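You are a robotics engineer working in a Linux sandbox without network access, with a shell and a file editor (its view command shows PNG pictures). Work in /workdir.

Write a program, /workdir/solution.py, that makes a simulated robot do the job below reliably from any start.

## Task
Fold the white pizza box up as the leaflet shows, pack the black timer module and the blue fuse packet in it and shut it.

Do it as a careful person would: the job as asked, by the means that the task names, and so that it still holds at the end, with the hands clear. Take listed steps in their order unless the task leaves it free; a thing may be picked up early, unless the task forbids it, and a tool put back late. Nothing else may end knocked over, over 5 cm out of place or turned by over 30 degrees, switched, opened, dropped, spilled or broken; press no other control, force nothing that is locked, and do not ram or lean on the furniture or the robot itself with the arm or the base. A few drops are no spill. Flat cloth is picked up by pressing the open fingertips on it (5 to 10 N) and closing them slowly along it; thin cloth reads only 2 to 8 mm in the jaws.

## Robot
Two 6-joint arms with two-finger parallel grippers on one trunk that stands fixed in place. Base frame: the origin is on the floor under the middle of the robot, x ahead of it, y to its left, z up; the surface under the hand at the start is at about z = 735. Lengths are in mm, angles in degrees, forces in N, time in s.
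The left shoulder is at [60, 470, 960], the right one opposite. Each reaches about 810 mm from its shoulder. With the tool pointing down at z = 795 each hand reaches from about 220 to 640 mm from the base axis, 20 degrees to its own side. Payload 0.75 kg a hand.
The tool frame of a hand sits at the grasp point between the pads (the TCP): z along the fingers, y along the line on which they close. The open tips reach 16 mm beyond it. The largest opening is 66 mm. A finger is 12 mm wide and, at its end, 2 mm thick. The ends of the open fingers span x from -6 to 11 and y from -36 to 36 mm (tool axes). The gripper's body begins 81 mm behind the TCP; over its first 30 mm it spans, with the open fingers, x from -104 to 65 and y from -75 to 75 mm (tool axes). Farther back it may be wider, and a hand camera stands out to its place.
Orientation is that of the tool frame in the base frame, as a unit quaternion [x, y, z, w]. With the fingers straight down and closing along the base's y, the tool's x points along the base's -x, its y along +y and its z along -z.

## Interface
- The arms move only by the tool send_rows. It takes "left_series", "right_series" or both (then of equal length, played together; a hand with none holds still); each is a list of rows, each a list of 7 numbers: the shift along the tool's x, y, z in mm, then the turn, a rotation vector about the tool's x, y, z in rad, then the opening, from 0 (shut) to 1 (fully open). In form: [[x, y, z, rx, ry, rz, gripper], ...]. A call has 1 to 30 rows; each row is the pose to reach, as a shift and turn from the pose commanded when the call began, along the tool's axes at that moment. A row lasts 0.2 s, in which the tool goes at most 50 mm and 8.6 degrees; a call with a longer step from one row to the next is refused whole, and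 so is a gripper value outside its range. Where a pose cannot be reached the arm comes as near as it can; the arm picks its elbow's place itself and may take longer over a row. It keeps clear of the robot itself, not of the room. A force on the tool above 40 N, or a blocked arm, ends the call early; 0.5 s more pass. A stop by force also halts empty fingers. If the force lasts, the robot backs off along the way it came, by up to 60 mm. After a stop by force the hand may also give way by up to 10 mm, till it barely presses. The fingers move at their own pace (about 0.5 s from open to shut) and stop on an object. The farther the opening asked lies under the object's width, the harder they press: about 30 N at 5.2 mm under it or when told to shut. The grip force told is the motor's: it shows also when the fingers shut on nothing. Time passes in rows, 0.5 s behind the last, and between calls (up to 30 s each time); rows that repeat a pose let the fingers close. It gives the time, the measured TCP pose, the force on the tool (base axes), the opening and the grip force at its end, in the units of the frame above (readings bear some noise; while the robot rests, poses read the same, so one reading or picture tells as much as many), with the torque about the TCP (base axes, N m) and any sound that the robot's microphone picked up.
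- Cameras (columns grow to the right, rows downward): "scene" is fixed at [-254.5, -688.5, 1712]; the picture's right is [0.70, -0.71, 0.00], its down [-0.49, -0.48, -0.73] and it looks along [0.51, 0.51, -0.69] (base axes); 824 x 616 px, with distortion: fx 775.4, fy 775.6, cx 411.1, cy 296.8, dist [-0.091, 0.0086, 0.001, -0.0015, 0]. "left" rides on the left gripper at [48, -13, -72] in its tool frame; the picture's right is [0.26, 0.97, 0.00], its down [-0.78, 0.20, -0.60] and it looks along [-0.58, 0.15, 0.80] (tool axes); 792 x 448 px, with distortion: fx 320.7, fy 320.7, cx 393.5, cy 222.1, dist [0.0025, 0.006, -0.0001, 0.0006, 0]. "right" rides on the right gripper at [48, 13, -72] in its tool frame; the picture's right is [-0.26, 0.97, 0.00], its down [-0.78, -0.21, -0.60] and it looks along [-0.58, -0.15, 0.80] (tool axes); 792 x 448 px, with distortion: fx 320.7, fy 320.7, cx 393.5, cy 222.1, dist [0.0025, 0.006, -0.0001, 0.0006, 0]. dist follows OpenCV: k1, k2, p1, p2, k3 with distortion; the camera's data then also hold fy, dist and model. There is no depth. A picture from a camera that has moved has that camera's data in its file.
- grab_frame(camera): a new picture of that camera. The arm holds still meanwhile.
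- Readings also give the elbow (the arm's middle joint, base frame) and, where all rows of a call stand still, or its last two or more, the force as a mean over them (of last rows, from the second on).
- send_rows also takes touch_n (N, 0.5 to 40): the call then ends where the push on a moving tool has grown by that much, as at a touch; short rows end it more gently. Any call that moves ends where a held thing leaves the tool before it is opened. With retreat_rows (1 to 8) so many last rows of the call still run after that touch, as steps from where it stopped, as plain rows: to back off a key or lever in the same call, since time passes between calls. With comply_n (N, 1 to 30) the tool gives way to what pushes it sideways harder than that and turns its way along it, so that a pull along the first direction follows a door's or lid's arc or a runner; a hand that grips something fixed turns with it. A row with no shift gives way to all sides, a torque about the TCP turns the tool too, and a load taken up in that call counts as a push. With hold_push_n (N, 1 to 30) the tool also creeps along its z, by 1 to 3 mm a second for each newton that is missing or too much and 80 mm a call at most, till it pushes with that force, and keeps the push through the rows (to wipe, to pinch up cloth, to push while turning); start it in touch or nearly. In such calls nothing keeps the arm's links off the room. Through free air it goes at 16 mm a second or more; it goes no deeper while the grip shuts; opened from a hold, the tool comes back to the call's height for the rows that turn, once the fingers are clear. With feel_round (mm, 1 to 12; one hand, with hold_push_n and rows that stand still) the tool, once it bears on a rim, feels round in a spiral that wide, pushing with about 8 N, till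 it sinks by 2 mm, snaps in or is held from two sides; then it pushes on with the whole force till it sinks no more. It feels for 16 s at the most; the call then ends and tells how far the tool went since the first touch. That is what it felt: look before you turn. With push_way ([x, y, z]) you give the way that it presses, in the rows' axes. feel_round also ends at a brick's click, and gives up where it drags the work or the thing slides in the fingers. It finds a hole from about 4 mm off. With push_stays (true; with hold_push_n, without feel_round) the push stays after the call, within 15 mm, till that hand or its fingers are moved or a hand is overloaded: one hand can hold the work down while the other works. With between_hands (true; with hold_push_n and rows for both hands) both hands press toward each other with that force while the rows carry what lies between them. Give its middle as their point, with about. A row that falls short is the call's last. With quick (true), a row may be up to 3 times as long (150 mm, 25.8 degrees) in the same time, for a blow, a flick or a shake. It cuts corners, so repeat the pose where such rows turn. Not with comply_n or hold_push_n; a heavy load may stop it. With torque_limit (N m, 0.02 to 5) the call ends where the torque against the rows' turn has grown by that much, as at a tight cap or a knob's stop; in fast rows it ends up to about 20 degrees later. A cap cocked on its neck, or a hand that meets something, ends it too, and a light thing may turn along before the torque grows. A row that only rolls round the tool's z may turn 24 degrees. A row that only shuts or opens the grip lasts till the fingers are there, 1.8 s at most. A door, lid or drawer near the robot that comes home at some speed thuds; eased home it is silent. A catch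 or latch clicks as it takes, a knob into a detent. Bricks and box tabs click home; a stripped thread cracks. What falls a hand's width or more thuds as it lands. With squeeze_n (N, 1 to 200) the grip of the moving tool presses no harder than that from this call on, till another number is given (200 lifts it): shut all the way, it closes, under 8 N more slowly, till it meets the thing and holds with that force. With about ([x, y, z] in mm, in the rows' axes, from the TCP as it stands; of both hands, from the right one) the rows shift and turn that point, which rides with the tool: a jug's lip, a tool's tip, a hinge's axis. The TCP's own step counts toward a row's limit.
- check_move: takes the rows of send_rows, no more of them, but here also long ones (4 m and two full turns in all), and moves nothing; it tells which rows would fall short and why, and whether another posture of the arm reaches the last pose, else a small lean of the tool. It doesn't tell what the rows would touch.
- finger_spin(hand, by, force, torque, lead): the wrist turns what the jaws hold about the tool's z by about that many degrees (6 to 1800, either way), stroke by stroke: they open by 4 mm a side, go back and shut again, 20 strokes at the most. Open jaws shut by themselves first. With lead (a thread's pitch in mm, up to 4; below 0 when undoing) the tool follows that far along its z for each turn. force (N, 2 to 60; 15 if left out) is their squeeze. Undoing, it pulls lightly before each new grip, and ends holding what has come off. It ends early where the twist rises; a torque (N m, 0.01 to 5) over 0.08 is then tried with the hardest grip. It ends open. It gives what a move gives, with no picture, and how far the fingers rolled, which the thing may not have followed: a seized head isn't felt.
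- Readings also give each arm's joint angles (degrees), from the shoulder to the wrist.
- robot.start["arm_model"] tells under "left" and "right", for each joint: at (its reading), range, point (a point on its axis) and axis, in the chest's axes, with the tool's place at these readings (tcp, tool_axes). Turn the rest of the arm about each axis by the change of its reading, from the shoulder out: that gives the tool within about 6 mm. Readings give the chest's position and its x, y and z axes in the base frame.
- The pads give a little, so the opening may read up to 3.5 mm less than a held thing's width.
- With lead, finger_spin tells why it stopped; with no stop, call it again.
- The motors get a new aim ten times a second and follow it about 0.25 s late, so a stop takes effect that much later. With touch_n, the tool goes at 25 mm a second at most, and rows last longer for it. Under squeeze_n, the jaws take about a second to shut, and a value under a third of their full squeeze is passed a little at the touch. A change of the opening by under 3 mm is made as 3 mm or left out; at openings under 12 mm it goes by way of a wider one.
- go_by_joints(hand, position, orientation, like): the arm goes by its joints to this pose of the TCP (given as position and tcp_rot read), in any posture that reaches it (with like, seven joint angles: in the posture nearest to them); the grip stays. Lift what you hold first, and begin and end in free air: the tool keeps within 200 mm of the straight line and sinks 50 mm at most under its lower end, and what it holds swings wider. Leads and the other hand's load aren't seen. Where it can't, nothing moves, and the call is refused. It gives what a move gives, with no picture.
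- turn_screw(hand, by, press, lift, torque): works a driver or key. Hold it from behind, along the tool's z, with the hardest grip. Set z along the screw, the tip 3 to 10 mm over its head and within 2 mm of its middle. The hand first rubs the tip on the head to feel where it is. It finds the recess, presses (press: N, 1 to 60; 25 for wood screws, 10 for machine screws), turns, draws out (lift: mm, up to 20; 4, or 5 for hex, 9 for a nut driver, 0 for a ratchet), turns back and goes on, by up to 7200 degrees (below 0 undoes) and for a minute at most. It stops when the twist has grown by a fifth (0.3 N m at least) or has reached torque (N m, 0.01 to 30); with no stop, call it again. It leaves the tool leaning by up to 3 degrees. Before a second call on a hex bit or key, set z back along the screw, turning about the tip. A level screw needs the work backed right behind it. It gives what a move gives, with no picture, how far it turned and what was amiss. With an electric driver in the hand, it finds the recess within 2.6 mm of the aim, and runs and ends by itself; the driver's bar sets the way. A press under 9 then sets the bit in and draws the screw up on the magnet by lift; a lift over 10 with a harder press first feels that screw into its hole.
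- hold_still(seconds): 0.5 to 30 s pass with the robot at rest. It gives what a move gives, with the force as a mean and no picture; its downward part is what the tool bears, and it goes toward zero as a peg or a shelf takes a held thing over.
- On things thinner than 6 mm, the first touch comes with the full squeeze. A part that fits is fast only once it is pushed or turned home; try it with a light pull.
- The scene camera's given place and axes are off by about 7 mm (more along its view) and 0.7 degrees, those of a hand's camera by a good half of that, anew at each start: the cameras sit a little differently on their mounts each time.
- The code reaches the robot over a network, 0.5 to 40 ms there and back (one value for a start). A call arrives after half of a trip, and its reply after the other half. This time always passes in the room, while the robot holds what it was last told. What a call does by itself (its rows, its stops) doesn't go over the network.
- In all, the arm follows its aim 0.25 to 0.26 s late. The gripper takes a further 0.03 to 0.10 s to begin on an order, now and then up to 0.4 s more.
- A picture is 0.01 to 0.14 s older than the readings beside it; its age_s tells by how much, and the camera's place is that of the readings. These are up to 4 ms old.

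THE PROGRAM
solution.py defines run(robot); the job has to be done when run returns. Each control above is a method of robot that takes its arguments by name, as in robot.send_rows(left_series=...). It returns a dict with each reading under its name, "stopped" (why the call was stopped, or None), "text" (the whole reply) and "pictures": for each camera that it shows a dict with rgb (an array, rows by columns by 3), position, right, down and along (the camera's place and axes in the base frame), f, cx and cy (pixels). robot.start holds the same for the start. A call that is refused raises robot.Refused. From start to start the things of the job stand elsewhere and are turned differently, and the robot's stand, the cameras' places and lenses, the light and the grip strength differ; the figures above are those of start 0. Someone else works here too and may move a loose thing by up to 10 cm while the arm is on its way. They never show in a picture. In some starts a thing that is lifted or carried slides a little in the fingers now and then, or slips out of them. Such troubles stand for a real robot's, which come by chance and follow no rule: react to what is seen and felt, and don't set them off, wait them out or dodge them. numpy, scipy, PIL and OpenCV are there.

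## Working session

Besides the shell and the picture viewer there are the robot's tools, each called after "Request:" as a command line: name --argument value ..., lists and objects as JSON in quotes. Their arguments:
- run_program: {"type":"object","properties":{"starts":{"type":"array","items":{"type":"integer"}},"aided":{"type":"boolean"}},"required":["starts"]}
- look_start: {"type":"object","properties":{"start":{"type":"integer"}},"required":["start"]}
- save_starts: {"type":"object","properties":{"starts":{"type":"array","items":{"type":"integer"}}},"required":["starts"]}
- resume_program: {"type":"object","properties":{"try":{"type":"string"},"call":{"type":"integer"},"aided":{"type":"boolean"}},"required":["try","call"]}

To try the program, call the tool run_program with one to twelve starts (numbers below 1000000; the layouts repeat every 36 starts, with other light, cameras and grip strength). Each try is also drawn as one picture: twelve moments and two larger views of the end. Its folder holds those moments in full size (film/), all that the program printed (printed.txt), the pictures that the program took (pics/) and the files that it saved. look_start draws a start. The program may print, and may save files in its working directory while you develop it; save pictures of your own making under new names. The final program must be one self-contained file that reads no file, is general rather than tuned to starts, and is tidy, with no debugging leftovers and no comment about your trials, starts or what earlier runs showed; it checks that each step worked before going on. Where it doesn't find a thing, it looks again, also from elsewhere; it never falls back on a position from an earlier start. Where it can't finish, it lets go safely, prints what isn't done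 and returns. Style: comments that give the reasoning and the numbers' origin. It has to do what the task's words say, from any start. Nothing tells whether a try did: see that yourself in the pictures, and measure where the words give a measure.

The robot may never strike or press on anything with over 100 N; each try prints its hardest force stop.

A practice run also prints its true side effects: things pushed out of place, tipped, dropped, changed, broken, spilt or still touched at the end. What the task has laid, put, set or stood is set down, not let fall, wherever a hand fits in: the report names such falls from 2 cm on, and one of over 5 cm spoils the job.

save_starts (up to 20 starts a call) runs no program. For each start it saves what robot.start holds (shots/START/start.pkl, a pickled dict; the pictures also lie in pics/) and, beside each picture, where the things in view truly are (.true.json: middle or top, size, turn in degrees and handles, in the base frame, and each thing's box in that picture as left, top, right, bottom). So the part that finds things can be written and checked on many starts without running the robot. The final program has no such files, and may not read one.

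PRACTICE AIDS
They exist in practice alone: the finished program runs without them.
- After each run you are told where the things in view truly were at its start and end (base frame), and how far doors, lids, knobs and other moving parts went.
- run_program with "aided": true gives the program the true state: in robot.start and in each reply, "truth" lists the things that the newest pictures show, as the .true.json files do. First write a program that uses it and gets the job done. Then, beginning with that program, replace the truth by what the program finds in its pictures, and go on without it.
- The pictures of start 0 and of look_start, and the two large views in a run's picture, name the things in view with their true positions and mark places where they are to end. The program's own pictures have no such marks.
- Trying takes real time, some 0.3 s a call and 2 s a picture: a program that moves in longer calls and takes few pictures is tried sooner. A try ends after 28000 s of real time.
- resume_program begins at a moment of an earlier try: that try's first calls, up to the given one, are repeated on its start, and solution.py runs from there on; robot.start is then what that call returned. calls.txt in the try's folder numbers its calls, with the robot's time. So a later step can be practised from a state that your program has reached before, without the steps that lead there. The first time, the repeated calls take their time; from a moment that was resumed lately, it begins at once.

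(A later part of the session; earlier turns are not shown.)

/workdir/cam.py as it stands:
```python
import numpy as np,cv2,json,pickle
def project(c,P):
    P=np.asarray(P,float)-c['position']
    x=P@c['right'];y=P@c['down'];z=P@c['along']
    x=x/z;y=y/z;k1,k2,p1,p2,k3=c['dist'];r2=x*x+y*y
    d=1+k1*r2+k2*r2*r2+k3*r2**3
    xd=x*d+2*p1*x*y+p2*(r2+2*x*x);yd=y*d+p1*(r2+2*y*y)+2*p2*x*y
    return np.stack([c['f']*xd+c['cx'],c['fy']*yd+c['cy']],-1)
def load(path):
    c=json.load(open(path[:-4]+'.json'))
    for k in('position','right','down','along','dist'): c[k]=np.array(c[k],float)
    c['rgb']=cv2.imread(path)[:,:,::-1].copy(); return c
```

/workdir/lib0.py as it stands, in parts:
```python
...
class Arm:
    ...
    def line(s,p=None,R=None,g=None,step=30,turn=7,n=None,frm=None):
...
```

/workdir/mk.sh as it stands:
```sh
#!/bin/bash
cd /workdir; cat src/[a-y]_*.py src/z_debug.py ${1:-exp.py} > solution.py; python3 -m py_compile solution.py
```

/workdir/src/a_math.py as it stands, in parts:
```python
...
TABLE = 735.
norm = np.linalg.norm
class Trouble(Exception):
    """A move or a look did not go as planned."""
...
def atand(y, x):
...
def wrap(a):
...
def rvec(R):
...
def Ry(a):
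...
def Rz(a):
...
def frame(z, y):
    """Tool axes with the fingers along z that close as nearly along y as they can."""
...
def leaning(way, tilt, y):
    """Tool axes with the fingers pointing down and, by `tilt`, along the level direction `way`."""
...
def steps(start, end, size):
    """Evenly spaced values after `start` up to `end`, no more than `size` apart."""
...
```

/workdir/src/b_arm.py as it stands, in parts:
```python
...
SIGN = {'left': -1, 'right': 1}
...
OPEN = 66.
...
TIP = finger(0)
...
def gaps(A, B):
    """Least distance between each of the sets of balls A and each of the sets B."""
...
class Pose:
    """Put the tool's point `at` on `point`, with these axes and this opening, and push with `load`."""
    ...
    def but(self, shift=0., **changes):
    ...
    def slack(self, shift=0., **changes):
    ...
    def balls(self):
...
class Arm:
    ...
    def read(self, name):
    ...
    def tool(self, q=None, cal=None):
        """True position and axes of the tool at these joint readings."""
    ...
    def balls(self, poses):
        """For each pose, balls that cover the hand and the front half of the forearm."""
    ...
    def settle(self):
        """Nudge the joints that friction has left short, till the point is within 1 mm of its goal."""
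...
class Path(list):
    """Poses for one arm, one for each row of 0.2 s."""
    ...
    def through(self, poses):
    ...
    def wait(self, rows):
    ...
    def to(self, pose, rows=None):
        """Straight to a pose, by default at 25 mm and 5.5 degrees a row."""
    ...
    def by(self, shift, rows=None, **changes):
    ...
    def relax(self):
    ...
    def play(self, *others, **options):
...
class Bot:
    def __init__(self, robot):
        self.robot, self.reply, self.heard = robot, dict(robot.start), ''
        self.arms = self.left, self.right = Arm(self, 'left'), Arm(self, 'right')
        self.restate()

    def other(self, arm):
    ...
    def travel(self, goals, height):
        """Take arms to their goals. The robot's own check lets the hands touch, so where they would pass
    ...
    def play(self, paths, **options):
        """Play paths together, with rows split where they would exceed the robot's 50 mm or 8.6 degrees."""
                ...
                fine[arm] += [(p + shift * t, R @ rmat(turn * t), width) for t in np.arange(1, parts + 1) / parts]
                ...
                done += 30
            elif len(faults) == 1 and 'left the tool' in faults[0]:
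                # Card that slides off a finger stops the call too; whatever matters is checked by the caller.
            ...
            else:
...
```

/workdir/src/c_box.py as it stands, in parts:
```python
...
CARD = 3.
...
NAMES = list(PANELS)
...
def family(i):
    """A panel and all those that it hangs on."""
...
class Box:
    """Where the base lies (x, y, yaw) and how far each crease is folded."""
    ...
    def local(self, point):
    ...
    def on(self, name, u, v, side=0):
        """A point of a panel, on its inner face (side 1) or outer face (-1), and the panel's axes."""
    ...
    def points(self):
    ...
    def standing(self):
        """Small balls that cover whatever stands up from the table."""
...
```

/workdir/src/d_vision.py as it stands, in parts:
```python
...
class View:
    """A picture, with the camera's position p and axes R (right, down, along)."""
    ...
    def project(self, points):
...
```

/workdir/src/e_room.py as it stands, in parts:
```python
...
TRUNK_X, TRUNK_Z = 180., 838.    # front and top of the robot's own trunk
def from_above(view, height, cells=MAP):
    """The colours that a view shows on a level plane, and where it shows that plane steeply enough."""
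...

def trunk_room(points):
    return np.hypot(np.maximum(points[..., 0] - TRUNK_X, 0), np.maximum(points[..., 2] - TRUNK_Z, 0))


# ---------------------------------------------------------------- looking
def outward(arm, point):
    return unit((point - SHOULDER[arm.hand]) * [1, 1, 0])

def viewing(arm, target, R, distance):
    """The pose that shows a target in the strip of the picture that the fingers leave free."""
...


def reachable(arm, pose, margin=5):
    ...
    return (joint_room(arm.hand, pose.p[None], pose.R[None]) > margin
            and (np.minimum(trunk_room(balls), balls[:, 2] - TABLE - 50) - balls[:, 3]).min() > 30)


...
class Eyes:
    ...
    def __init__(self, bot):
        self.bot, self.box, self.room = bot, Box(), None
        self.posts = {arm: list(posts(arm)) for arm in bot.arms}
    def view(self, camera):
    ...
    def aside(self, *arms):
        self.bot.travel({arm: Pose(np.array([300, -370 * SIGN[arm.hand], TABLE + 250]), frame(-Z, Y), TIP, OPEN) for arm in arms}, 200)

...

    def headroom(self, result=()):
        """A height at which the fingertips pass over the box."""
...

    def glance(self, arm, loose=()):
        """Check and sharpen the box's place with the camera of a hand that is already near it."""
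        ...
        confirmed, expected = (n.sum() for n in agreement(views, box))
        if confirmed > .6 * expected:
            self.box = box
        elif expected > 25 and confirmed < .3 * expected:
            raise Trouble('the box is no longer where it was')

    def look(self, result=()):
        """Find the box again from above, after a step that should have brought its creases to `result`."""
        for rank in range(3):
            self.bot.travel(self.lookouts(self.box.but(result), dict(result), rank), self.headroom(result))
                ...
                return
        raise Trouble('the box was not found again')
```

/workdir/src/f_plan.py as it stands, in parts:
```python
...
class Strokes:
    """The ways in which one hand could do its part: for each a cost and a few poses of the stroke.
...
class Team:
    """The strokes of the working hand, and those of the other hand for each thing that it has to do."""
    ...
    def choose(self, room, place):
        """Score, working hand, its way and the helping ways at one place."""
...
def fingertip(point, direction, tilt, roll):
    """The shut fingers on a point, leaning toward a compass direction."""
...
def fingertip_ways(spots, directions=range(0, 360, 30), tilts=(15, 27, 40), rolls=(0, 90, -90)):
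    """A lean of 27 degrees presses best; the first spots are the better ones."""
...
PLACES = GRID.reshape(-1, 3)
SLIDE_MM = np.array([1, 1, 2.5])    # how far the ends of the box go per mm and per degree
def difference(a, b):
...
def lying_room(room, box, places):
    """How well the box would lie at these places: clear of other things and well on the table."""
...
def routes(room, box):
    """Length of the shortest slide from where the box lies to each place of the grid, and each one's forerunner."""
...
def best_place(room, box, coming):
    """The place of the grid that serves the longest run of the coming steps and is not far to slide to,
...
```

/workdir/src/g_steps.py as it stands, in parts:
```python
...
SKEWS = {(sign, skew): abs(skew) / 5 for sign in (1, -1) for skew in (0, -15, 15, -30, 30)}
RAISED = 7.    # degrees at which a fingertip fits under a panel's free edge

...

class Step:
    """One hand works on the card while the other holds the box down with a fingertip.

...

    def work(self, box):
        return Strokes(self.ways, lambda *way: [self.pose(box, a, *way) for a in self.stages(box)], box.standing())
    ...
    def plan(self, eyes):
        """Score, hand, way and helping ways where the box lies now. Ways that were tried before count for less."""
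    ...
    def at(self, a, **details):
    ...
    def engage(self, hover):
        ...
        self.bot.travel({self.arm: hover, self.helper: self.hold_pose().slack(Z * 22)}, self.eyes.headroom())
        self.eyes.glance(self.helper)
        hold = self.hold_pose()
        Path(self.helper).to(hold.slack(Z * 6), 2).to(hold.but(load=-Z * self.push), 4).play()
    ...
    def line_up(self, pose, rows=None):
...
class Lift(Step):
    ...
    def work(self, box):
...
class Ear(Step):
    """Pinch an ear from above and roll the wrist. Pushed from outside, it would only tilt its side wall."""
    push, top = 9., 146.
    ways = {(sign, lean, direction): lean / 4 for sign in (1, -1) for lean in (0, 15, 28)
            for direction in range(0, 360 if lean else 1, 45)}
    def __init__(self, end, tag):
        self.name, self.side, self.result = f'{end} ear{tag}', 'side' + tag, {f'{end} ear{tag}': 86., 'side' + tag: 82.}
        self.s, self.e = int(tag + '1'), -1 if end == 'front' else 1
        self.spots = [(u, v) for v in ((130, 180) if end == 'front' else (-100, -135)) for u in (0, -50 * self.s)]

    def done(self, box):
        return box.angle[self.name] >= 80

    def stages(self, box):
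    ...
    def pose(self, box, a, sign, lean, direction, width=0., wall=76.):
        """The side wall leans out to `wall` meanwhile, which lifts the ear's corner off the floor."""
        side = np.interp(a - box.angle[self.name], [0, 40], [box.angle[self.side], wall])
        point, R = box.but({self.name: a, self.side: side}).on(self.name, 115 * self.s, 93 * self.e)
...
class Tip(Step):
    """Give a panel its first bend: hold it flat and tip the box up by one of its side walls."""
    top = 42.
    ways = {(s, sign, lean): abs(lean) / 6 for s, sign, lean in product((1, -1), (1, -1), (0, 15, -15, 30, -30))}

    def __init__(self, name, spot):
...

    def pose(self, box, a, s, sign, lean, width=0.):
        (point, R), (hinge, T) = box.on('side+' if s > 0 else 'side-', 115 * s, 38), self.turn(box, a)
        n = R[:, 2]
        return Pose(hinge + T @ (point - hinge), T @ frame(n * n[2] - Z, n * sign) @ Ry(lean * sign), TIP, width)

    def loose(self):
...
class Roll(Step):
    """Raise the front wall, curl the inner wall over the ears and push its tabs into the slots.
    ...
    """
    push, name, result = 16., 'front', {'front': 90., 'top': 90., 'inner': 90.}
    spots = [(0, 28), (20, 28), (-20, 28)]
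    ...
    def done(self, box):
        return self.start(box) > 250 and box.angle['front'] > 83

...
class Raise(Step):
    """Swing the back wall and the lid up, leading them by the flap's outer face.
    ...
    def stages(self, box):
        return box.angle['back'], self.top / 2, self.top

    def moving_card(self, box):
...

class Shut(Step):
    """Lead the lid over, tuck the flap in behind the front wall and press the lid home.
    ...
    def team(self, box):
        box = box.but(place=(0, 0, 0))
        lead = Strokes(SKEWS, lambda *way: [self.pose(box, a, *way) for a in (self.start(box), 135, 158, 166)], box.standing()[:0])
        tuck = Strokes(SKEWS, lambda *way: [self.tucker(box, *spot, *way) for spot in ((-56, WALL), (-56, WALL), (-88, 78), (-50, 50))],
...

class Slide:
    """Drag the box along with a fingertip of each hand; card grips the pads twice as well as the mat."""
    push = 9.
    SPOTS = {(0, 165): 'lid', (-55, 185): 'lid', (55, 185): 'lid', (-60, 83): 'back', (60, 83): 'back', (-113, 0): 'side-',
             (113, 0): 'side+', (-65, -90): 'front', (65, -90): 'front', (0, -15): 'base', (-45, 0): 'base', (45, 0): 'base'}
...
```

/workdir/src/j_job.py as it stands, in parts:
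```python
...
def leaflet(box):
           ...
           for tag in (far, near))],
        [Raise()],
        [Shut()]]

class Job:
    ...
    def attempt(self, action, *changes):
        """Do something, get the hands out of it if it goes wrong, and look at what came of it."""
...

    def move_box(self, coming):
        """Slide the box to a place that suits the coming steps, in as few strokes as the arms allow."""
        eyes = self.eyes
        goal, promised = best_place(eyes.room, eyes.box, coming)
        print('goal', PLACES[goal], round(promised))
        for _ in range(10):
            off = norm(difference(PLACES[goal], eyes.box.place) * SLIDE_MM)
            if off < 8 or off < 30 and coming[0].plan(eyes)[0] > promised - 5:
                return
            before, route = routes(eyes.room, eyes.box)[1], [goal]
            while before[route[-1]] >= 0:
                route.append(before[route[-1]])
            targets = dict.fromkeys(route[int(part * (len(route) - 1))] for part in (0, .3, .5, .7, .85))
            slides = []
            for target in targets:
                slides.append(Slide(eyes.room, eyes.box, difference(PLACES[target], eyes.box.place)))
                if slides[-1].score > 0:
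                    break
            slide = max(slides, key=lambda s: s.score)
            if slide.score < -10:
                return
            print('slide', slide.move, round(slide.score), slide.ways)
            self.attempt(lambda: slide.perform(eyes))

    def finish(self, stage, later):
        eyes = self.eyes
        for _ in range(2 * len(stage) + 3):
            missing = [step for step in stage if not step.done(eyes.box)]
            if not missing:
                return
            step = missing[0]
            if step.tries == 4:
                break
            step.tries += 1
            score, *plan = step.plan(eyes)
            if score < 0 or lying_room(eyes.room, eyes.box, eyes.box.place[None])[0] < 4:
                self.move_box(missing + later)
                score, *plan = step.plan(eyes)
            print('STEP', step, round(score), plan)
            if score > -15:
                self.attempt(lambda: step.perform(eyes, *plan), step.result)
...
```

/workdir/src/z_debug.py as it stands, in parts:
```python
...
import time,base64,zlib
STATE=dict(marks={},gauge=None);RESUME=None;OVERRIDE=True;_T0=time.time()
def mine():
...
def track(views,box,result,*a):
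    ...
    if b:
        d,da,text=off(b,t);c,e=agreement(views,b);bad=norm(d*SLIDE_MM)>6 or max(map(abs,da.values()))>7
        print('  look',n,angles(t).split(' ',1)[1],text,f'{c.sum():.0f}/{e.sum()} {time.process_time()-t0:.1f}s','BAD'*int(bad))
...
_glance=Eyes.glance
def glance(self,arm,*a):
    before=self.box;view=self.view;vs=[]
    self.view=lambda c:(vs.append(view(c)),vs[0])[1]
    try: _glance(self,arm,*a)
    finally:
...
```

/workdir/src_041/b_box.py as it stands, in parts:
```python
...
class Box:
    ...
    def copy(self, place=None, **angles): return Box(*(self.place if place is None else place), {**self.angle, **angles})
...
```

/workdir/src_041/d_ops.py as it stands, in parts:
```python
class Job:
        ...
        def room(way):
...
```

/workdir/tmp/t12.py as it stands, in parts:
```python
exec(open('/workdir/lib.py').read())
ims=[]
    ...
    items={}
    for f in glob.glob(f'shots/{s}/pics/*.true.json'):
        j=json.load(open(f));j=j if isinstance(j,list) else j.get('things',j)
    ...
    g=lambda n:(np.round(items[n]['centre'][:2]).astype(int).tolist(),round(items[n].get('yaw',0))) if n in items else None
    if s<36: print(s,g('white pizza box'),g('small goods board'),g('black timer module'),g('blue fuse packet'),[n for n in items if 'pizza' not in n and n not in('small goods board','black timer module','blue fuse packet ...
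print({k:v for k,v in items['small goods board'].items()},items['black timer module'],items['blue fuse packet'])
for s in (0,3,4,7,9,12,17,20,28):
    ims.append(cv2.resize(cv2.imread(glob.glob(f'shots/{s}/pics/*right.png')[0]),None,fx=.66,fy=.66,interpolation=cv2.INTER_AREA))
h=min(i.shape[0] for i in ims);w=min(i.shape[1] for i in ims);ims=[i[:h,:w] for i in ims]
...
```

View /workdir/tmp/o.png

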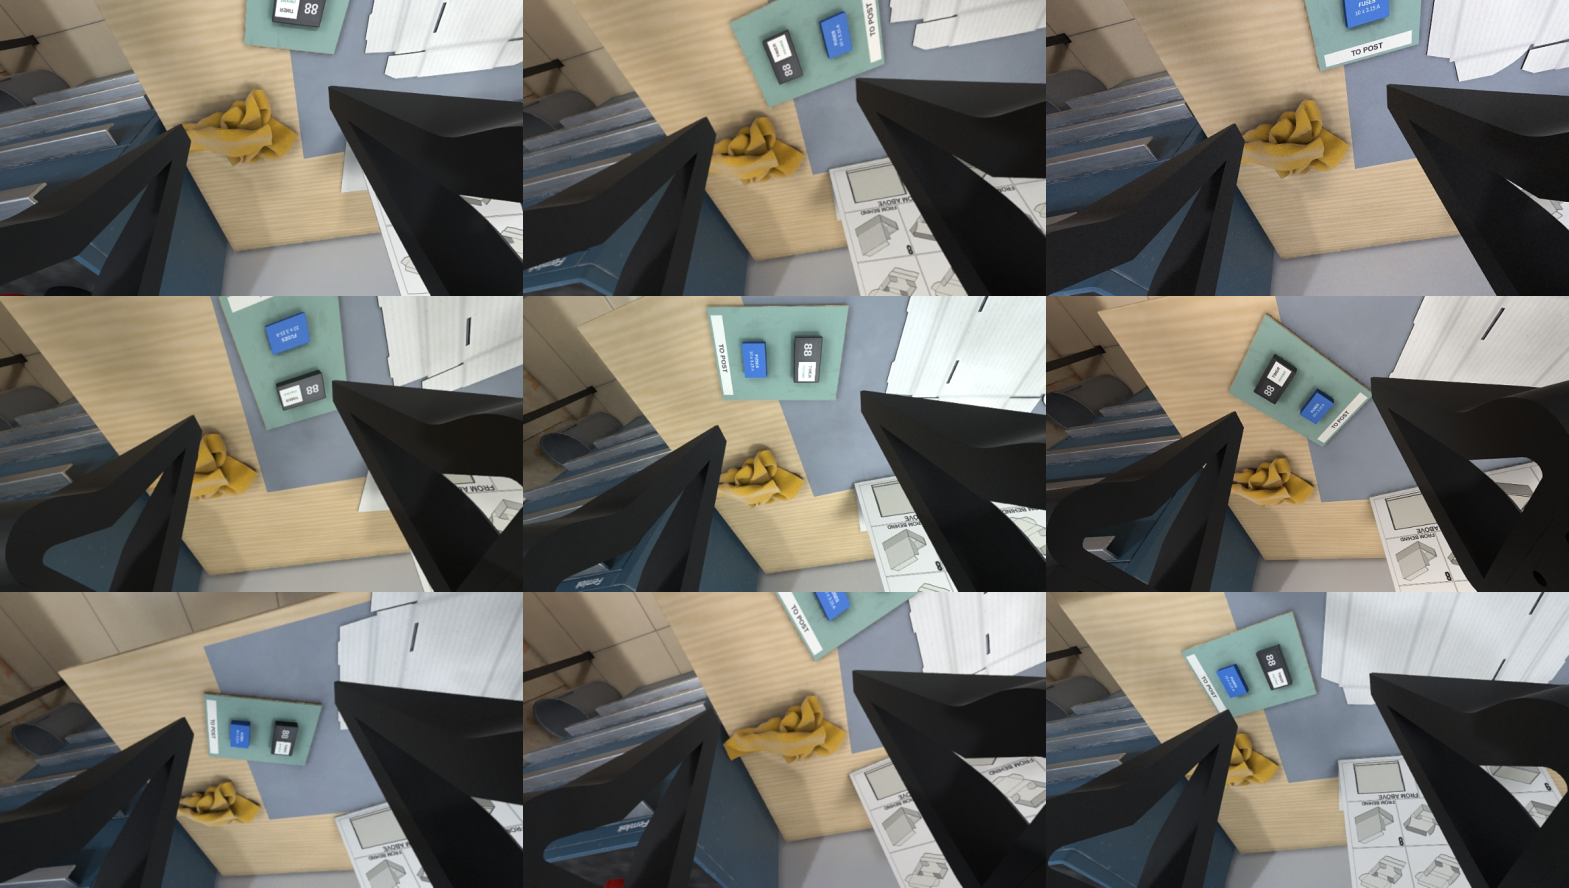

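```bash
cd /workdir && cp -r src src_044 && python3 - <<'E'
import re
def sub(f,a,b,n=1):
    s=open(f).read();assert s.count(a)>=1,(f,a);open(f,'w').write(s.replace(a,b) if n==0 else s.replace(a,b,n))
R='src/e_room.py';G='src/g_steps.py';B='src/b_arm.py';P='src/f_plan.py'
sub(R,"""def trunk_room(points):
    return np.hypot(np.maximum(points[..., 0] - TRUNK_X, 0), np.maximum(points[..., 2] - TRUNK_Z, 0))
""","""def trunk_room(points):
    \"\"\"Distance from the trunk, less the 14 mm that the robot's own check keeps from it.\"\"\"
    return np.hypot(np.maximum(points[..., 0] - TRUNK_X, 0), np.maximum(points[..., 2] - TRUNK_Z, 0)) - 14
""")
sub(R,"np.minimum(trunk_room(balls), balls[:, 2] - TABLE - 50) - balls[:, 3]).min() > 30)","np.minimum(trunk_room(balls) + 10, balls[:, 2] - TABLE - 50) - balls[:, 3]).min() > 30)")
sub(R,"""    def glance(self, arm, loose=()):""","""    def glance(self, arm, loose=(), strict=False):""")
sub(R,"elif expected > 25 and confirmed < .3 * expected:","elif strict and expected > 15 and confirmed < .45 * expected:")
sub(R,"""        raise Trouble('the box was not found again')
""","""        raise Trouble('the box was not found again')

    def search(self, good, targets):
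        \"\"\"Look for one of the goods with the right hand's camera, from above each target in turn.\"\"\"
        arm, card = self.bot.right, self.box.standing()[None]
        for target in (np.array([*xy[:2], TABLE]) for xy in targets):
            out = outward(arm, target)
            poses = (viewing(arm, target, leaning(out, tilt, np.cross(Z, out)) @ Rz(roll), distance)
                     for tilt, distance, roll in product((10, 25, 40), (260, 330), (0, 45, -45, 90, -90)))
            pose = next((x for x in poses if reachable(arm, x) and gaps(x.balls()[None], card)[0, 0] > 15), None)
            if pose:
                self.bot.travel({arm: pose}, self.headroom())
                if good.find(self.view('right'), target, self.box):
                    return
        raise Trouble(f'the {good.name} was not found')
""")
sub(R,"""# ---------------------------------------------------------------- looking
""","""class Good:
    \"\"\"A block to be packed. `stands_out` takes the logarithms of red, green and blue and is high on it.\"\"\"
    NEARBY = np.stack(np.meshgrid(*[np.arange(-180., 181)] * 2, indexing='ij'), -1)

    def __init__(self, name, size, squeeze, stands_out):
        self.name, self.size, self.squeeze, self.stands_out = name, np.array(size, float), squeeze, stands_out
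        self.foot = self.yaw = None

    def corners(self):
        return self.foot + np.array(list(product((-.5, .5), (-.5, .5), (0,)))) * self.size @ Rz(self.yaw).T

    def find(self, view, near, box):
        \"\"\"Seen from above at half its height, the block is its rectangle drawn out along the line of sight.
        Whichever threshold gives a patch of just that size has found it.\"\"\"
        middle, found = np.append(near[:2], TABLE + 14), []
        colour, inside, _ = from_above(view, 14, near[:2] + self.NEARBY)
        colour = np.moveaxis(np.log(colour + 8), -1, 0)
        for measure in self.stands_out(*colour):
            for level in np.arange(np.median(measure[inside]) if inside.any() else 9, measure.max(), .06):
                for ring in cv2.findContours(np.uint8(inside & (measure > level)), cv2.RETR_EXTERNAL, cv2.CHAIN_APPROX_NONE)[0]:
                    if .4 < cv2.contourArea(ring) / self.size[:2].prod() < 2:
                        centre, sides, yaw = cv2.minAreaRect(ring[..., ::-1].copy())
                        centre, yaw = middle + [*np.subtract(centre, 180), 0], yaw + 90 * (sides[1] > sides[0])
                        sight = (centre - view.p) @ Rz(yaw)
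                        slant = np.abs(sight[:2] / sight[2]) * self.size[2]
                        solid = cv2.contourArea(cv2.convexHull(ring)) / (np.prod(sides) - slant.prod())
                        found.append((norm(sorted(sides)[::-1] - self.size[:2] - slant) + 40 * abs(1 - solid), centre, yaw))
        misfit, centre, yaw = min(found, key=lambda patch: patch[0], default=(99, 0, 0))
        print('    find', self.name, round(misfit, 1), centre, round(yaw))
        if misfit > 8:
            return False
        # It stands on the board if there is green around it, else on the box's floor or on the table.
        red, green, blue = colour[:, inside & (np.abs(norm(near[:2] + self.NEARBY - centre[:2], axis=-1) - 42) < 4)]
        in_box = (np.abs(box.local(centre)[:2]) < [90, 60]).all()
        floor = TABLE + (CARD if in_box else 9. * (np.mean(2 * green - red - blue > .14) > .3))
        centre = view.p + (centre - view.p) * (floor + self.size[2] / 2 - view.p[2]) / (centre - view.p)[2]
        self.foot, self.yaw = np.append(centre[:2], floor), yaw
        return True


def goods():
    \"\"\"The timer is dark, or dark and white where its label shows; the fuse packet is a light carton.\"\"\"
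    return [Good('timer module', (66, 40, 17), 10, lambda r, g, b: (-np.maximum(g, b), -2 * np.abs(g - r) - np.abs(b - r))),
            Good('fuse packet', (50, 34, 16), 6, lambda r, g, b: (b - (r + g) / 2,))]


# ---------------------------------------------------------------- looking
""")
sub(B,"self.robot, self.reply, self.heard = robot, dict(robot.start), ''","self.robot, self.reply, self.heard, self.laden = robot, dict(robot.start), '', False")
sub(B,"elif len(faults) == 1 and 'left the tool' in faults[0]:","elif len(faults) == 1 and 'left the tool' in faults[0] and not self.laden:")
sub(G,"""        self.eyes.glance(self.helper)
        hold""","""        self.eyes.glance(self.helper, strict=self.tries % 2)
        hold""")
sub(G,"""    push, top = 9., 146.
    ways""","""    push = 9.
    ways""")
sub(G,"""        self.name, self.side, self.result = f'{end} ear{tag}', 'side' + tag, {f'{end} ear{tag}': 86., 'side' + tag: 82.}
        self.s, self.e = int(tag + '1'), -1 if end == 'front' else 1
        self.spots = [(u, v) for v in ((130, 180) if end == 'front' else (-100, -135)) for u in (0, -50 * self.s)]

    def done(self, box):
        return box.angle[self.name] >= 80
""","""        self.end, self.name, self.side, self.s = end, f'{end} ear{tag}', 'side' + tag, int(tag + '1')
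        # A front ear must stay short of square, or the inner wall lands on it. A back ear that stays
        # short hangs over the back wall and locks it.
        self.e, self.top, self.least = (-1, 146., 80) if end == 'front' else (1, 153., 85)
        self.result = {self.name: self.least + 6.}

    def done(self, box):
        return box.angle[self.name] >= self.least or box.angle[self.end] > 30

    def holds(self, box):
        far = (130, 180) if self.end == 'front' else (-100, -135) if box.angle['front'] < 30 else (-15, 175)
        self.spots = [(u, v) for v in far for u in (0, -50 * self.s)]
        return super().holds(box)
""")
sub(G,"""[box.angle[self.side], wall])""","""[box.angle[self.side], wall if box.angle['front'] < 30 else 89])""")
sub(G,"115 * s, 38)","115 * s, 25)")
sub(G,"""    def pose(self, box, a, s, sign, lean, width=0.):
        (point, R), (hinge, T) = box.on('side+' if s > 0 else 'side-', 115 * s, 25), self.turn(box, a)
        n = R[:, 2]
        return Pose(hinge + T @ (point - hinge), T @ frame(n * n[2] - Z, n * sign) @ Ry(lean * sign), TIP, width)
""","""    def pose(self, box, a, *way, width=0.):
        pinch, (hinge, T) = wall_pinch(box, 25, *way), self.turn(box, a)
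        return Pose(hinge + T @ (pinch.point - hinge), T @ pinch.R, TIP, width)
""")
sub(G,"""    top = 42.
    ways = {(s, sign, lean): abs(lean) / 6 for s, sign, lean in product((1, -1), (1, -1), (0, 15, -15, 30, -30))}
""","""    top, ways = 42., PINCHES
""")
sub(G,"""RAISED = 7. ""","""PINCHES = {(s, sign, lean): abs(lean) / 6 for s, sign, lean in product((1, -1), (1, -1), (0, 15, -15, 30, -30))}
RAISED = 7. """)
sub(G,"""class Step:
""","""def wall_pinch(box, v, s, sign, lean):
    \"\"\"The shut fingers 19 mm down a side wall, leaning along it.\"\"\"
    point, R = box.on('side+' if s > 0 else 'side-', 115 * s, v)
    n = R[:, 2]
    return Pose(point, frame(n * n[2] - Z, n * sign) @ Ry(lean * sign))


class Step:
""")
sub(G,"{'front': 90., 'top': 90., 'inner': 90.}","{'front': 89., 'top': 81., 'inner': 98.}")
sub(G,"self.start(box) > 250 and","self.start(box) > 240 and")
sub(G,"""        return box.angle['back'], self.top / 2, self.top
""","""        return np.linspace(box.angle['back'], self.top, 6)
""")
s=open(G).read();s=s[:s.index('class Slide:')]
s=s.replace('''class Shut(Step):''','''class Pack(Step):
    """The right hand takes one of the goods across its width and sets it down in its half of the box.

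    The places leave 12 mm or more to where the wings and the flap come down.
    """
    result, LEANS = {}, (0, 15, -15, 28, -28)

    def __init__(self, good, u):
        self.good, self.name, self.u = good, good.name, u

    def done(self, box):
        return self.good.foot is not None and self.packed

    def grip(self, foot, yaw, lean, width=0.):
        return Pose(foot + 4 * Z, Rz(yaw) @ frame(-Z, Y) @ Ry(lean), TIP, width)

    def team(self, box):
        box = box.but(place=(0, 0, 0))
        ways = {(yaw, lean): abs(lean) / 4 for yaw, lean in product(range(0, 360, 90), self.LEANS)}
        return Team(Strokes(ways, lambda *way: [self.grip(box.at(self.u, 9, CARD), *way)], box.standing()), hands=('right',))

    def stroke(self, count, first, last, lean):
        """From where the good lies to its place, no higher than it must be to pass what stands in its way."""
        foot, spot, card = self.good.foot, self.box.at(self.u, 9, CARD), self.box.standing()
        poses = []
        for t in np.linspace(0, 1, count):
            point = foot + (spot - foot) * t
            away = np.maximum(norm(card[:, :2] - point[:2], axis=1) - 52, 0)
            point[2] = max(TABLE + 36, (card[:, 2] + 11 - away).max())
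            poses.append(self.grip(point, first + (last - first) * t, lean))
        return [self.grip(foot, first, lean), *poses, self.grip(spot, last, lean)]

    def reach(self):
        """Hover over the good till its own camera shows it right under the fingers. Returns the way to carry it."""
        arm, good, eyes = self.arm, self.good, self.eyes
        for _ in range(3):
            square = (self.box.place[2] - good.yaw + 45) % 90 - 45
            ways = {(first, first + square + turn, lean): abs(lean) / 4 + abs(square + turn) / 60 for first, turn, lean
                    in product((good.yaw, good.yaw + 180), range(-180, 181, 90), self.LEANS)}
            team = Team(Strokes(ways, lambda *way: self.stroke(6, *way), self.box.standing()), hands=('right',))
            score, _, (first, last, lean), _ = team.choose(eyes.room, (0, 0, 0))
            print('    way', round(score), round(first), round(last), lean)
            if score < -15:
                break
            foot, yaw, grip = good.foot, good.yaw, self.grip(good.foot, first, lean, OPEN)
            self.bot.travel({arm: grip.slack(-80 * grip.R[:, 2])}, eyes.headroom())
            if not good.find(eyes.view('right'), foot, self.box):
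                self.search()
            turned = (good.yaw - yaw + 90) % 180 - 90
            if norm(good.foot - foot) < 12 and abs(turned) < 12:
                return first + turned, last, lean
        raise Trouble(f'the {self.name} could not be reached')

    def search(self):
        known = [] if self.good.foot is None else [self.good.foot]
        board = [] if self.eyes.room.board is None else [self.eyes.room.board]
        table = [(self.eyes.room.line[1] + x, y) for y in (-290, -130, -400) for x in (120, 260)]
        self.eyes.search(self.good, [*known, *board, self.box.at(0, 0), *table])

    def check_grip(self):
        if abs(self.arm.width + 1.5 - self.good.size[1]) > 5:    # the pads give by up to 3.5 mm
            raise Trouble(f'the {self.name} is not in the fingers')

    def set_down(self, pose):
        self.line_up(pose.slack(8 * Z), 5)
        self.line_up(pose, 3)
        self.bot.laden = False
        Path(self.arm).by(0, 4, width=self.good.size[1] + 11).wait(1).by(-70 * pose.R[:, 2]).play()

    def run(self):
        arm, good, self.packed = self.arm, self.good, False
        self.eyes.aside(self.helper)
        self.search()
        way = self.reach()
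        grip, *carry, _ = self.stroke(int(norm(self.box.local(good.foot)) / 16) + 4, *way)
        self.line_up(grip.but(-22 * grip.R[:, 2], width=OPEN))
        self.line_up(grip.but(width=OPEN), 3)
        Path(arm).through([grip]).wait(5).play(squeeze_n=good.squeeze)
        self.check_grip()
        try:
            self.bot.laden = True
            Path(arm).to(carry[0], 4).through(carry).play()
            self.check_grip()
            self.eyes.glance(arm, strict=self.tries % 2)
            self.set_down(self.stroke(2, *way)[-1])
        except Trouble:
            if arm.width > good.size[1] - 8 and self.bot.laden:    # still held, so it goes back where it lay
                nearest = int(np.argmin([norm(pose.point[:2] - arm.point()[:2]) for pose in carry]))
                Path(arm).to(carry[nearest], 5).through(carry[nearest::-1]).play()
                self.set_down(grip)
            raise
        finally:
            self.bot.laden, good.foot = False, arm.point()
        self.search()
        u, v, _ = self.box.local(good.corners()).T
        print('    packed', u, v)
        self.packed = np.abs(u).max() < 78 and -31 < v.min() and v.max() < 56


class Shut(Step):''')
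s+='''class Move:
    """One straight stroke that shifts and turns the box by `move`, and how well the arms could do it."""

    def __init__(self, room, box, move):
        self.move, self.score = move, -np.inf
        boxes = [self.along(box, t) for t in np.linspace(0, 1, 7)]
        lying = lying_room(room, box, np.array([b.place for b in boxes]))
        if lying.min() > min(lying[0], lying[-1], 18) - 3:
            self.score, self.hand, way, helps = self.team(boxes).choose(room, (0, 0, 0))
            self.ways = way, *helps

    def along(self, box, t):
        return box.but(place=box.place + self.move * t)

    def parts(self):
        """Fractions of the stroke, one for each row, 8 mm apart."""
        return steps(0, 1, 8 / (norm(self.move * SLIDE_MM) + 16))


class Slide(Move):
    """Drag the flat blank with a fingertip of each hand; card grips the pads better than the mat.

    A panel rubs on the mat at its corners, so the fingertips steer well only near corners far apart.
    """
    push = 10.
    SPOTS = {(s * u, v): name + tag * (name == 'side') for s, tag in ((-1, '-'), (1, '+')) for name, u, v in (
        ('flap', 58, 236), ('lid', 72, 200), ('back', 76, 83), ('side', 113, 0), ('front', 76, -85), ('inner', 70, -135))}

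    def team(self, boxes):
        spots = [spot for spot, name in self.SPOTS.items() if all(boxes[0].angle[NAMES[i]] < 5 for i in family(NAMES.index(name)))]
        strokes = []
        for directions in ((-80, -45, -10), (10, 45, 80)):
            ways = {way: abs(way[2] - 27) / 8 for way in fingertip_ways(spots, directions, (10, 20, 32), (0,))}
            strokes.append(Strokes(ways, lambda spot, *way: [fingertip(b.at(*spot, CARD), *way) for b in boxes[::3]], NOTHING, True))
        team = Team(*strokes, hands=('left',))
        team.gaps[0] = np.minimum(team.gaps[0], (cdist(*(s.point[:, 0] for s in strokes)) - 140) / 8)
        return team

    def perform(self, eyes):
        bot = eyes.bot

        def tips(t):
            return [fingertip(self.along(eyes.box, t).at(*spot, CARD), *way) for spot, *way in self.ways]
        bot.travel({arm: tip.slack(Z * 25) for arm, tip in zip(bot.arms, tips(0))}, eyes.headroom())
        eyes.glance(bot.left, strict=eyes.trusted)
        bot.play([Path(arm).to(tip.slack(Z * 6), 2).to(tip.but(load=-Z * self.push), 4) for arm, tip in zip(bot.arms, tips(0))])
        paths, start = [Path(arm) for arm in bot.arms], np.array([arm.point(arm.goal.at) for arm in bot.arms])
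        for t in self.parts():
            for path, tip in zip(paths, tips(t)):
                along = tip.point - path.end.point
                path.append(tip.but(load=(.45 * along / max(norm(along), 2) - Z) * self.push))    # friction on the mat
        bot.play(paths)
        end = np.array([arm.point(arm.goal.at) for arm in bot.arms])
        print('    dragged', (end - [tip.point for tip in tips(1)]).ravel(), bot.reply['left_ft_force'], bot.reply['right_ft_force'])
        bot.play([Path(arm).to(arm.goal.but(point=np.append(point[:2], TABLE + CARD), load=-Z * self.push), 1).relax().by(Z * 40)
                  for arm, point in zip(bot.arms, end)])
        # The box has gone as the fingertips have, unless they slipped.
        turn = wrap(np.subtract(*(atand(*(line[0] - line[1])[1::-1]) for line in (end, start))))
        origin = end.mean(0) + Rz(turn) @ (eyes.box.at(0, 0) - start.mean(0))
        eyes.box = eyes.box.but(place=(*origin[:2], wrap(eyes.box.place[2] + turn)))


class Draw(Move):
    """Draw the box along by a side wall, lifted by 2 mm so that only its own weight rubs on the mat."""

    def team(self, boxes):
        ways = {way: cost for way, cost in PINCHES.items() if boxes[0].angle['side+' if way[0] > 0 else 'side-'] > 70}
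        strokes = Strokes(ways, lambda *way: [wall_pinch(box, 0, *way) for box in boxes], NOTHING)
        strokes.clear = Strokes(ways, lambda *way: [wall_pinch(boxes[0], 0, *way)], boxes[0].standing()).clear
        return Team(strokes)

    def perform(self, eyes):
        bot, arm = eyes.bot, getattr(eyes.bot, self.hand)

        def pinch(t):
            return wall_pinch(self.along(eyes.box, t), 0, *self.ways[0])
        bot.travel({arm: pinch(0).slack(-40 * pinch(0).R[:, 2], width=30), bot.other(arm): parked(bot.other(arm))}, eyes.headroom())
        eyes.glance(arm, strict=eyes.trusted)
        Path(arm).to(pinch(0).but(width=30), 4).play()
        arm.settle()
        Path(arm).through([pinch(0)]).wait(2).play(squeeze_n=16)
        try:
            Path(arm).by(2 * Z, 2).through(pinch(t).but(2 * Z) for t in self.parts()).to(pinch(1), 2).play()
        finally:
            eyes.box = self.along(eyes.box, min(self.parts(), key=lambda t: norm(pinch(t).p - arm.tool()[0]) + norm(rvec(pinch(t).R.T @ arm.tool()[1]))))
        Path(arm).by(0, 3, width=28).by(-45 * arm.goal.R[:, 2]).play(squeeze_n=200)
'''
s=s.replace("box.standing()[:0]","NOTHING").replace("RAISED = 7. ","NOTHING = np.zeros((0, 4))\nRAISED = 7. ")
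s=s.replace("strict=self.tries % 2","strict=True").replace("strict=eyes.trusted","strict=True")
s=s.replace("        return self.good.foot is not None and self.packed","        return self.packed").replace("    result, LEANS = {}, (0, 15, -15, 28, -28)","    result, packed, LEANS = {}, False, (0, 15, -15, 28, -28)").replace("arm, good, self.packed = self.arm, self.good, False","arm, good = self.arm, self.good")
open(G,'w').write(s)
sub(R,"""        if confirmed > .6 * expected:
            self.box = box
        elif strict and expected > 15 and confirmed < .45 * expected:
            raise Trouble('the box is no longer where it was')
""","""        if confirmed > .6 * expected:
            self.box = box
        if strict:
            # A second alarm in a row is ignored: the look from above has then found the box in place.
            self.alarmed = not self.alarmed and expected > 15 and confirmed < .45 * expected
            if self.alarmed:
                raise Trouble('the box is no longer where it was')
""")
sub(R,"self.bot, self.box, self.room = bot, Box(), None","self.bot, self.box, self.room, self.alarmed = bot, Box(), None, False")
sub(R,"""        self.bot.travel({arm: Pose(np.array([300, -370 * SIGN[arm.hand], TABLE + 250]), frame(-Z, Y), TIP, OPEN) for arm in arms}, 200)""","""        self.bot.travel({arm: parked(arm) for arm in arms}, 200)""")
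sub(R,"""def viewing(arm""","""def parked(arm):
    return Pose(np.array([300, -370 * SIGN[arm.hand], TABLE + 250]), frame(-Z, Y), TIP, OPEN)


def viewing(arm""")
J='src/j_job.py'
sub(J,"""        [Raise()],
        [Shut()]]""","""        # What is already folded is checked once more, since it cannot be mended with the lid up.
        [Roll(), Ear('back', near), Ear('back', far), Raise()],
        [Pack(good, u) for good, u in zip(goods(), (-36, 38))],
        [Shut()]]""")
s=open(J).read();a=s.index('    def move_box');b=s.index('    def work(self')
s=s[:a]+'''    def move_box(self, coming):
        """Bring the box to a place that suits the coming steps, in as few strokes as the arms allow."""
        eyes = self.eyes
        goal, promised = best_place(eyes.room, eyes.box, coming)
        print('goal', PLACES[goal], round(promised))
        for _ in range(8):
            off = norm(difference(PLACES[goal], eyes.box.place) * SLIDE_MM)
            if off < 8 or off < 35 and coming[0].plan(eyes)[0] > min(promised - 3, 6) and eyes.lies_well():
                return
            before, route = routes(eyes.room, eyes.box)[1], [goal]
            while before[route[-1]] >= 0:
                route.append(before[route[-1]])
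            kind, moves = Draw if max(eyes.box.angle['side-'], eyes.box.angle['side+']) > 70 else Slide, []
            for target in dict.fromkeys(route[int(part * (len(route) - 1))] for part in (0, .3, .5, .7, .85)):
                moves.append(kind(eyes.room, eyes.box, difference(PLACES[target], eyes.box.place)))
                if moves[-1].score > 4:
                    break
            move = max(moves, key=lambda m: m.score)
            if move.score < -10:
                return
            print('slide', move.move, round(move.score), move.ways, move.hand)
            self.attempt(lambda: move.perform(eyes))

    def finish(self, stage, later):
        eyes, placed = self.eyes, False
        while missing := [step for step in stage if not step.done(eyes.box)]:
            step = missing[0]
            score, *plan = step.plan(eyes)
            if not placed and (score < 3 or not eyes.lies_well()):
                self.move_box(missing + later)
                placed = True
                continue
            step.tries, placed = step.tries + 1, False
            if step.tries > 5:
                raise Trouble(f'this step did not work: {step}')
            print('STEP', step, round(score), plan)
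            if score > -15:
                self.attempt(lambda: step.perform(eyes, *plan), step.result)

'''+s[b:]
open(J,'w').write(s)
sub(R,"""    def headroom(self""","""    def lies_well(self):
        return lying_room(self.room, self.box, self.box.place[None])[0] > 4

    def headroom(self""")
D='src/z_debug.py'
sub(D,"OVERRIDE=True","OVERRIDE=False")
sub(D,"max(map(abs,da.values()))>7","max(abs(a) for n,a in da.items() if n not in('top','inner'))>7")
sub(D,"def glance(self,arm,*a):","def glance(self,arm,*a,**k):")
sub(D,"_glance(self,arm,*a)","_glance(self,arm,*a,**k)")
E
cat > tmp/t13.py <<'E'
exec(open('/workdir/lib.py').read())
import builtins
msg=[]
def print(*a): msg.append(a)
for s in range(36):
    items={}
    for f in glob.glob(f'shots/{s}/pics/*.true.json'):
        j=json.load(open(f));j=j if isinstance(j,list) else j.get('things',j)
        for e in j: items[e['name']]=e
    v=View(load(glob.glob(f'shots/{s}/pics/*right.png')[0]));o=f'{s}'
    for g,n in zip(goods(),('black timer module','blue fuse packet')):
        if n not in items: continue
        c=np.array(items[n]['centre']);px=v.project(c);vis=25<px[1]<420 and 30<px[0]<760
        t=time.time();ok=g.find(v,c,Box((400,40,0)));m=msg[-1]
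        o+=f" | {n[:5]} vis {int(vis)} ok {int(ok)} misfit {m[2]:4}"+(f" d {norm((g.foot-c)[:2]):3.0f} yaw {(g.yaw-items[n]['yaw']+90)%180-90:3.0f} floor {g.foot[2]-735:.0f}" if ok else ' '*22)
    builtins.print(o,f'{time.time()-t:.2f}')
E
python3 tmp/t13.py
```

```text
0 | black vis 0 ok 0 misfit 12.4                       0.03
1 | black vis 1 ok 1 misfit  1.5 d   7 yaw   4 floor 9 | blue  vis 1 ok 1 misfit  0.7 d  12 yaw   3 floor 9 0.02
2 | black vis 1 ok 1 misfit  6.6 d  19 yaw   2 floor 9 | blue  vis 1 ok 1 misfit  1.6 d  18 yaw   0 floor 9 0.02
3 | black vis 1 ok 1 misfit  1.3 d  12 yaw   1 floor 9 | blue  vis 1 ok 1 misfit  1.2 d  12 yaw   1 floor 9 0.02
4 | black vis 0 ok 0 misfit 37.7                       | blue  vis 0 ok 0 misfit 12.8                       0.02
5 | black vis 1 ok 1 misfit  4.7 d  22 yaw  -1 floor 9 | blue  vis 0 ok 1 misfit  1.5 d  21 yaw  -1 floor 9 0.02
6 | black vis 1 ok 0 misfit 23.7                       | blue  vis 1 ok 1 misfit  1.7 d  15 yaw   6 floor 9 0.02
7 | black vis 1 ok 1 misfit  5.0 d  11 yaw   0 floor 9 | blue  vis 1 ok 1 misfit  1.5 d   9 yaw  -2 floor 9 0.02
8 | black vis 0 ok 0 misfit 27.2                       | blue  vis 1 ok 1 misfit  0.9 d   7 yaw  -4 floor 9 0.02
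9 | black vis 1 ok 1 misfit  4.7 d  17 yaw   4 floor 9 | blue  vis 1 ok 1 misfit  1.2 d  20 yaw   4 floor 9 0.02
10 | black vis 1 ok 1 misfit  1.8 d   6 yaw  -4 floor 9 | blue  vis 1 ok 1 misfit  1.2 d   3 yaw  -3 floor 9 0.02
11 | black vis 1 ok 1 misfit  2.0 d  13 yaw   1 floor 9 | blue  vis 1 ok 1 misfit  3.5 d  16 yaw   1 floor 9 0.03
12 | black vis 1 ok 1 misfit  3.4 d  21 yaw  -6 floor 9 | blue  vis 1 ok 1 misfit  2.2 d  16 yaw  -6 floor 9 0.02
13 | black vis 0 ok 0 misfit 26.4                       | blue  vis 0 ok 0 misfit   99                       0.02
14 | black vis 0 ok 0 misfit 10.6                       | blue  vis 0 ok 0 misfit   99                       0.02
15 | black vis 1 ok 0 misfit 12.5                       | blue  vis 1 ok 1 misfit  1.7 d   4 yaw   2 floor 9 0.02
16 | black vis 0 ok 0 misfit 22.1                       | blue  vis 1 ok 1 misfit  1.7 d   0 yaw   2 floor 9 0.02
17 | black vis 1 ok 1 misfit  4.8 d  10 yaw  -1 floor 9 | blue  vis 1 ok 1 misfit  3.3 d   9 yaw  -1 floor 9 0.02
18 | black vis 0 ok 0 misfit 20.8                       | blue  vis 0 ok 0 misfit   99                       0.02
19 | black vis 1 ok 1 misfit  1.8 d   7 yaw   4 floor 9 | blue  vis 1 ok 1 misfit  2.2 d   7 yaw   4 floor 9 0.02
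20 | black vis 0 ok 0 misfit 17.9                       | blue  vis 0 ok 0 misfit 17.4                       0.02
21 | black vis 1 ok 1 misfit  1.6 d   6 yaw  -3 floor 9 | blue  vis 1 ok 1 misfit  2.3 d   3 yaw  -3 floor 9 0.02
22 | black vis 1 ok 1 misfit  3.9 d  33 yaw   3 floor 9 | blue  vis 1 ok 1 misfit  1.5 d  31 yaw   1 floor 9 0.02
23 | black vis 0 ok 0 misfit 47.1                       | blue  vis 0 ok 0 misfit   99                       0.02
24 | black vis 1 ok 1 misfit  1.2 d  18 yaw  -4 floor 9 | blue  vis 0 ok 1 misfit  4.1 d  14 yaw  -4 floor 9 0.02
25 | black vis 1 ok 1 misfit  1.6 d   7 yaw  -0 floor 9 | blue  vis 1 ok 1 misfit  1.0 d   9 yaw   1 floor 9 0.02
26 | black vis 1 ok 1 misfit  2.9 d  19 yaw   3 floor 9 | blue  vis 1 ok 1 misfit  1.1 d  22 yaw   3 floor 9 0.02
27 | black vis 1 ok 1 misfit  2.3 d   8 yaw  -2 floor 9 | blue  vis 0 ok 0 misfit   99                       0.02
28 | black vis 1 ok 1 misfit  1.1 d  10 yaw  -4 floor 9 | blue  vis 1 ok 1 misfit  1.6 d  13 yaw  -4 floor 9 0.02
29 | black vis 1 ok 1 misfit  2.5 d  10 yaw  -0 floor 9 | blue  vis 1 ok 1 misfit  1.3 d  10 yaw  -0 floor 9 0.02
30 | black vis 1 ok 0 misfit  9.0                       | blue  vis 1 ok 1 misfit  1.3 d   5 yaw   0 floor 9 0.03
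31 | black vis 1 ok 1 misfit  5.9 d  14 yaw  -1 floor 9 | blue  vis 0 ok 0 misfit 19.3                       0.02
32 | black vis 0 ok 0 misfit  9.6                       | blue  vis 1 ok 1 misfit  1.3 d   9 yaw  -2 floor 9 0.03
33 | black vis 1 ok 1 misfit  2.3 d  15 yaw  -2 floor 9 | blue  vis 1 ok 1 misfit  2.6 d  17 yaw  -1 floor 9 0.02
34 | black vis 1 ok 1 misfit  2.8 d  13 yaw   3 floor 9 | blue  vis 1 ok 1 misfit  2.1 d  14 yaw   3 floor 9 0.02
35 | black vis 0 ok 0 misfit 23.2                       | blue  vis 0 ok 0 misfit 25.9                       0.02
```

```bash
cd /workdir && cat > tmp/t14.py <<'E'
exec(open('/workdir/lib.py').read())
rows=[]
for s in (6,15,30,2,31,7):
    items={}
    for f in glob.glob(f'shots/{s}/pics/*.true.json'):
        j=json.load(open(f));j=j if isinstance(j,list) else j.get('things',j)
        for e in j: items[e['name']]=e
    v=View(load(glob.glob(f'shots/{s}/pics/*right.png')[0]));c=np.array(items['black timer module']['centre'])
    col,ins,_=from_above(v,14,c[:2]+Good.NEARBY[100:261,100:261]);L=np.moveaxis(np.log(col+8),-1,0)
    ms=[np.repeat(cv2.normalize(m,None,0,255,cv2.NORM_MINMAX)[...,None],3,2) for m in goods()[0].stands_out(*L)]
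    rows.append(np.vstack([col[...,::-1],*ms]))
cv2.imwrite('tmp/o.png',cv2.resize(np.uint8(np.hstack(rows)),None,fx=1.4,fy=1.4))
E
python3 tmp/t14.py
```

```text
(no output)
```

View /workdir/tmp/o.png

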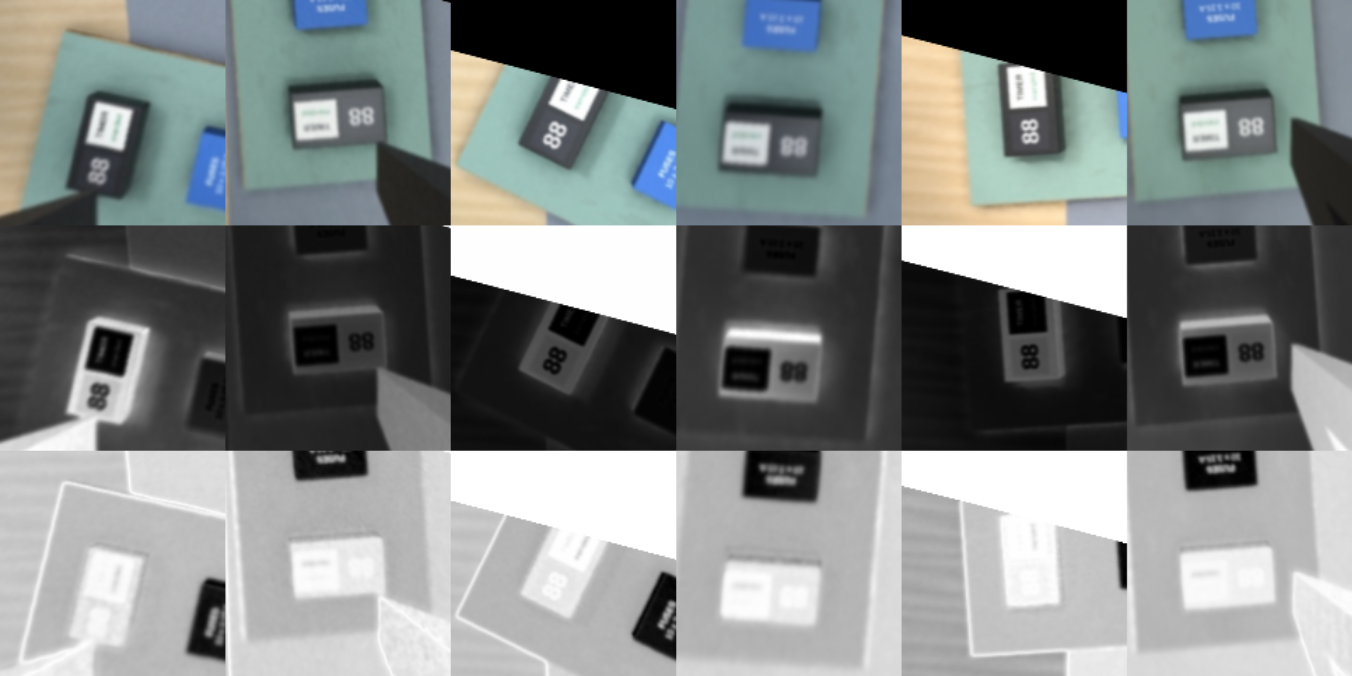

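```bash
cd /workdir && python3 - <<'E'
R='src/e_room.py';s=open(R).read()
a=s.index("        for measure in self.stands_out(*colour):");b=s.index("        misfit, centre, yaw = min(found")
body=s[a:b].split('\n')[1:]
s=s[:a]+"        measure = self.stands_out(*colour) * inside - 9 * ~inside\n"+'\n'.join(l[4:] for l in body)+s[b:]
s=s.replace("np.arange(np.median(measure[inside]) if inside.any() else 9, measure.max(), .06)","np.arange(np.median(measure), measure.max(), .06)").replace("np.uint8(inside & (measure > level))","np.uint8(measure > level)")
s=s.replace("measure = self.stands_out(*colour) * inside - 9 * ~inside","measure = np.where(inside, self.stands_out(*colour), -6)")
s=s.replace('''"""The timer is dark, or dark and white where its label shows; the fuse packet is a light carton."""''','''"""The timer's dark rim runs all round its label. The fuse packet is a light carton, to be held softly."""''')
s=s.replace("(-np.maximum(g, b), -2 * np.abs(g - r) - np.abs(b - r))","-np.maximum(g, b)").replace("(b - (r + g) / 2,)","b - (r + g) / 2")
open(R,'w').write(s)
E
python3 tmp/t13.py | grep -o "black vis 1.\{28\}" | awk '{printf "%s/%s ", $5,$7}'; echo; cat tmp/t5.py
```

```text
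1/1.6 1/7.0 1/1.5 1/5.2 0/59.2 1/5.7 0/9.1 1/2.2 1/1.9 1/3.5 0/18.2 1/4.8 1/1.8 1/1.6 1/3.9 1/1.9 1/1.5 1/3.2 1/2.2 1/1.1 1/2.8 0/9.3 1/5.9 1/2.2 1/2.8 
import sys;sys.path.insert(0,'/workdir')
from lib import *
for n in sys.argv[1:]:
    st=pickle.load(open(f'tmp/room_{n}.pkl','rb'));room=Room.__new__(Room);room.__dict__.update(st['room'])
    class E: pass
    J=Job.__new__(Job);J.eyes=e=E();e.room=room;e.box=Box(st['place']);e.look=lambda *a:None;print('==',n,e.box.place);t=time.time()
    def sl(self,eyes): eyes.box=eyes.box.but(place=eyes.box.place+self.move)
    Slide.perform=sl
    def pf(self,eyes,*a): eyes.box=eyes.box.but(self.result)
    Step.perform=pf
    L=leaflet(e.box)
    for i,stage in enumerate(L): J.finish(stage,sum(L[i+1:],[]))
    print(time.time()-t)
```

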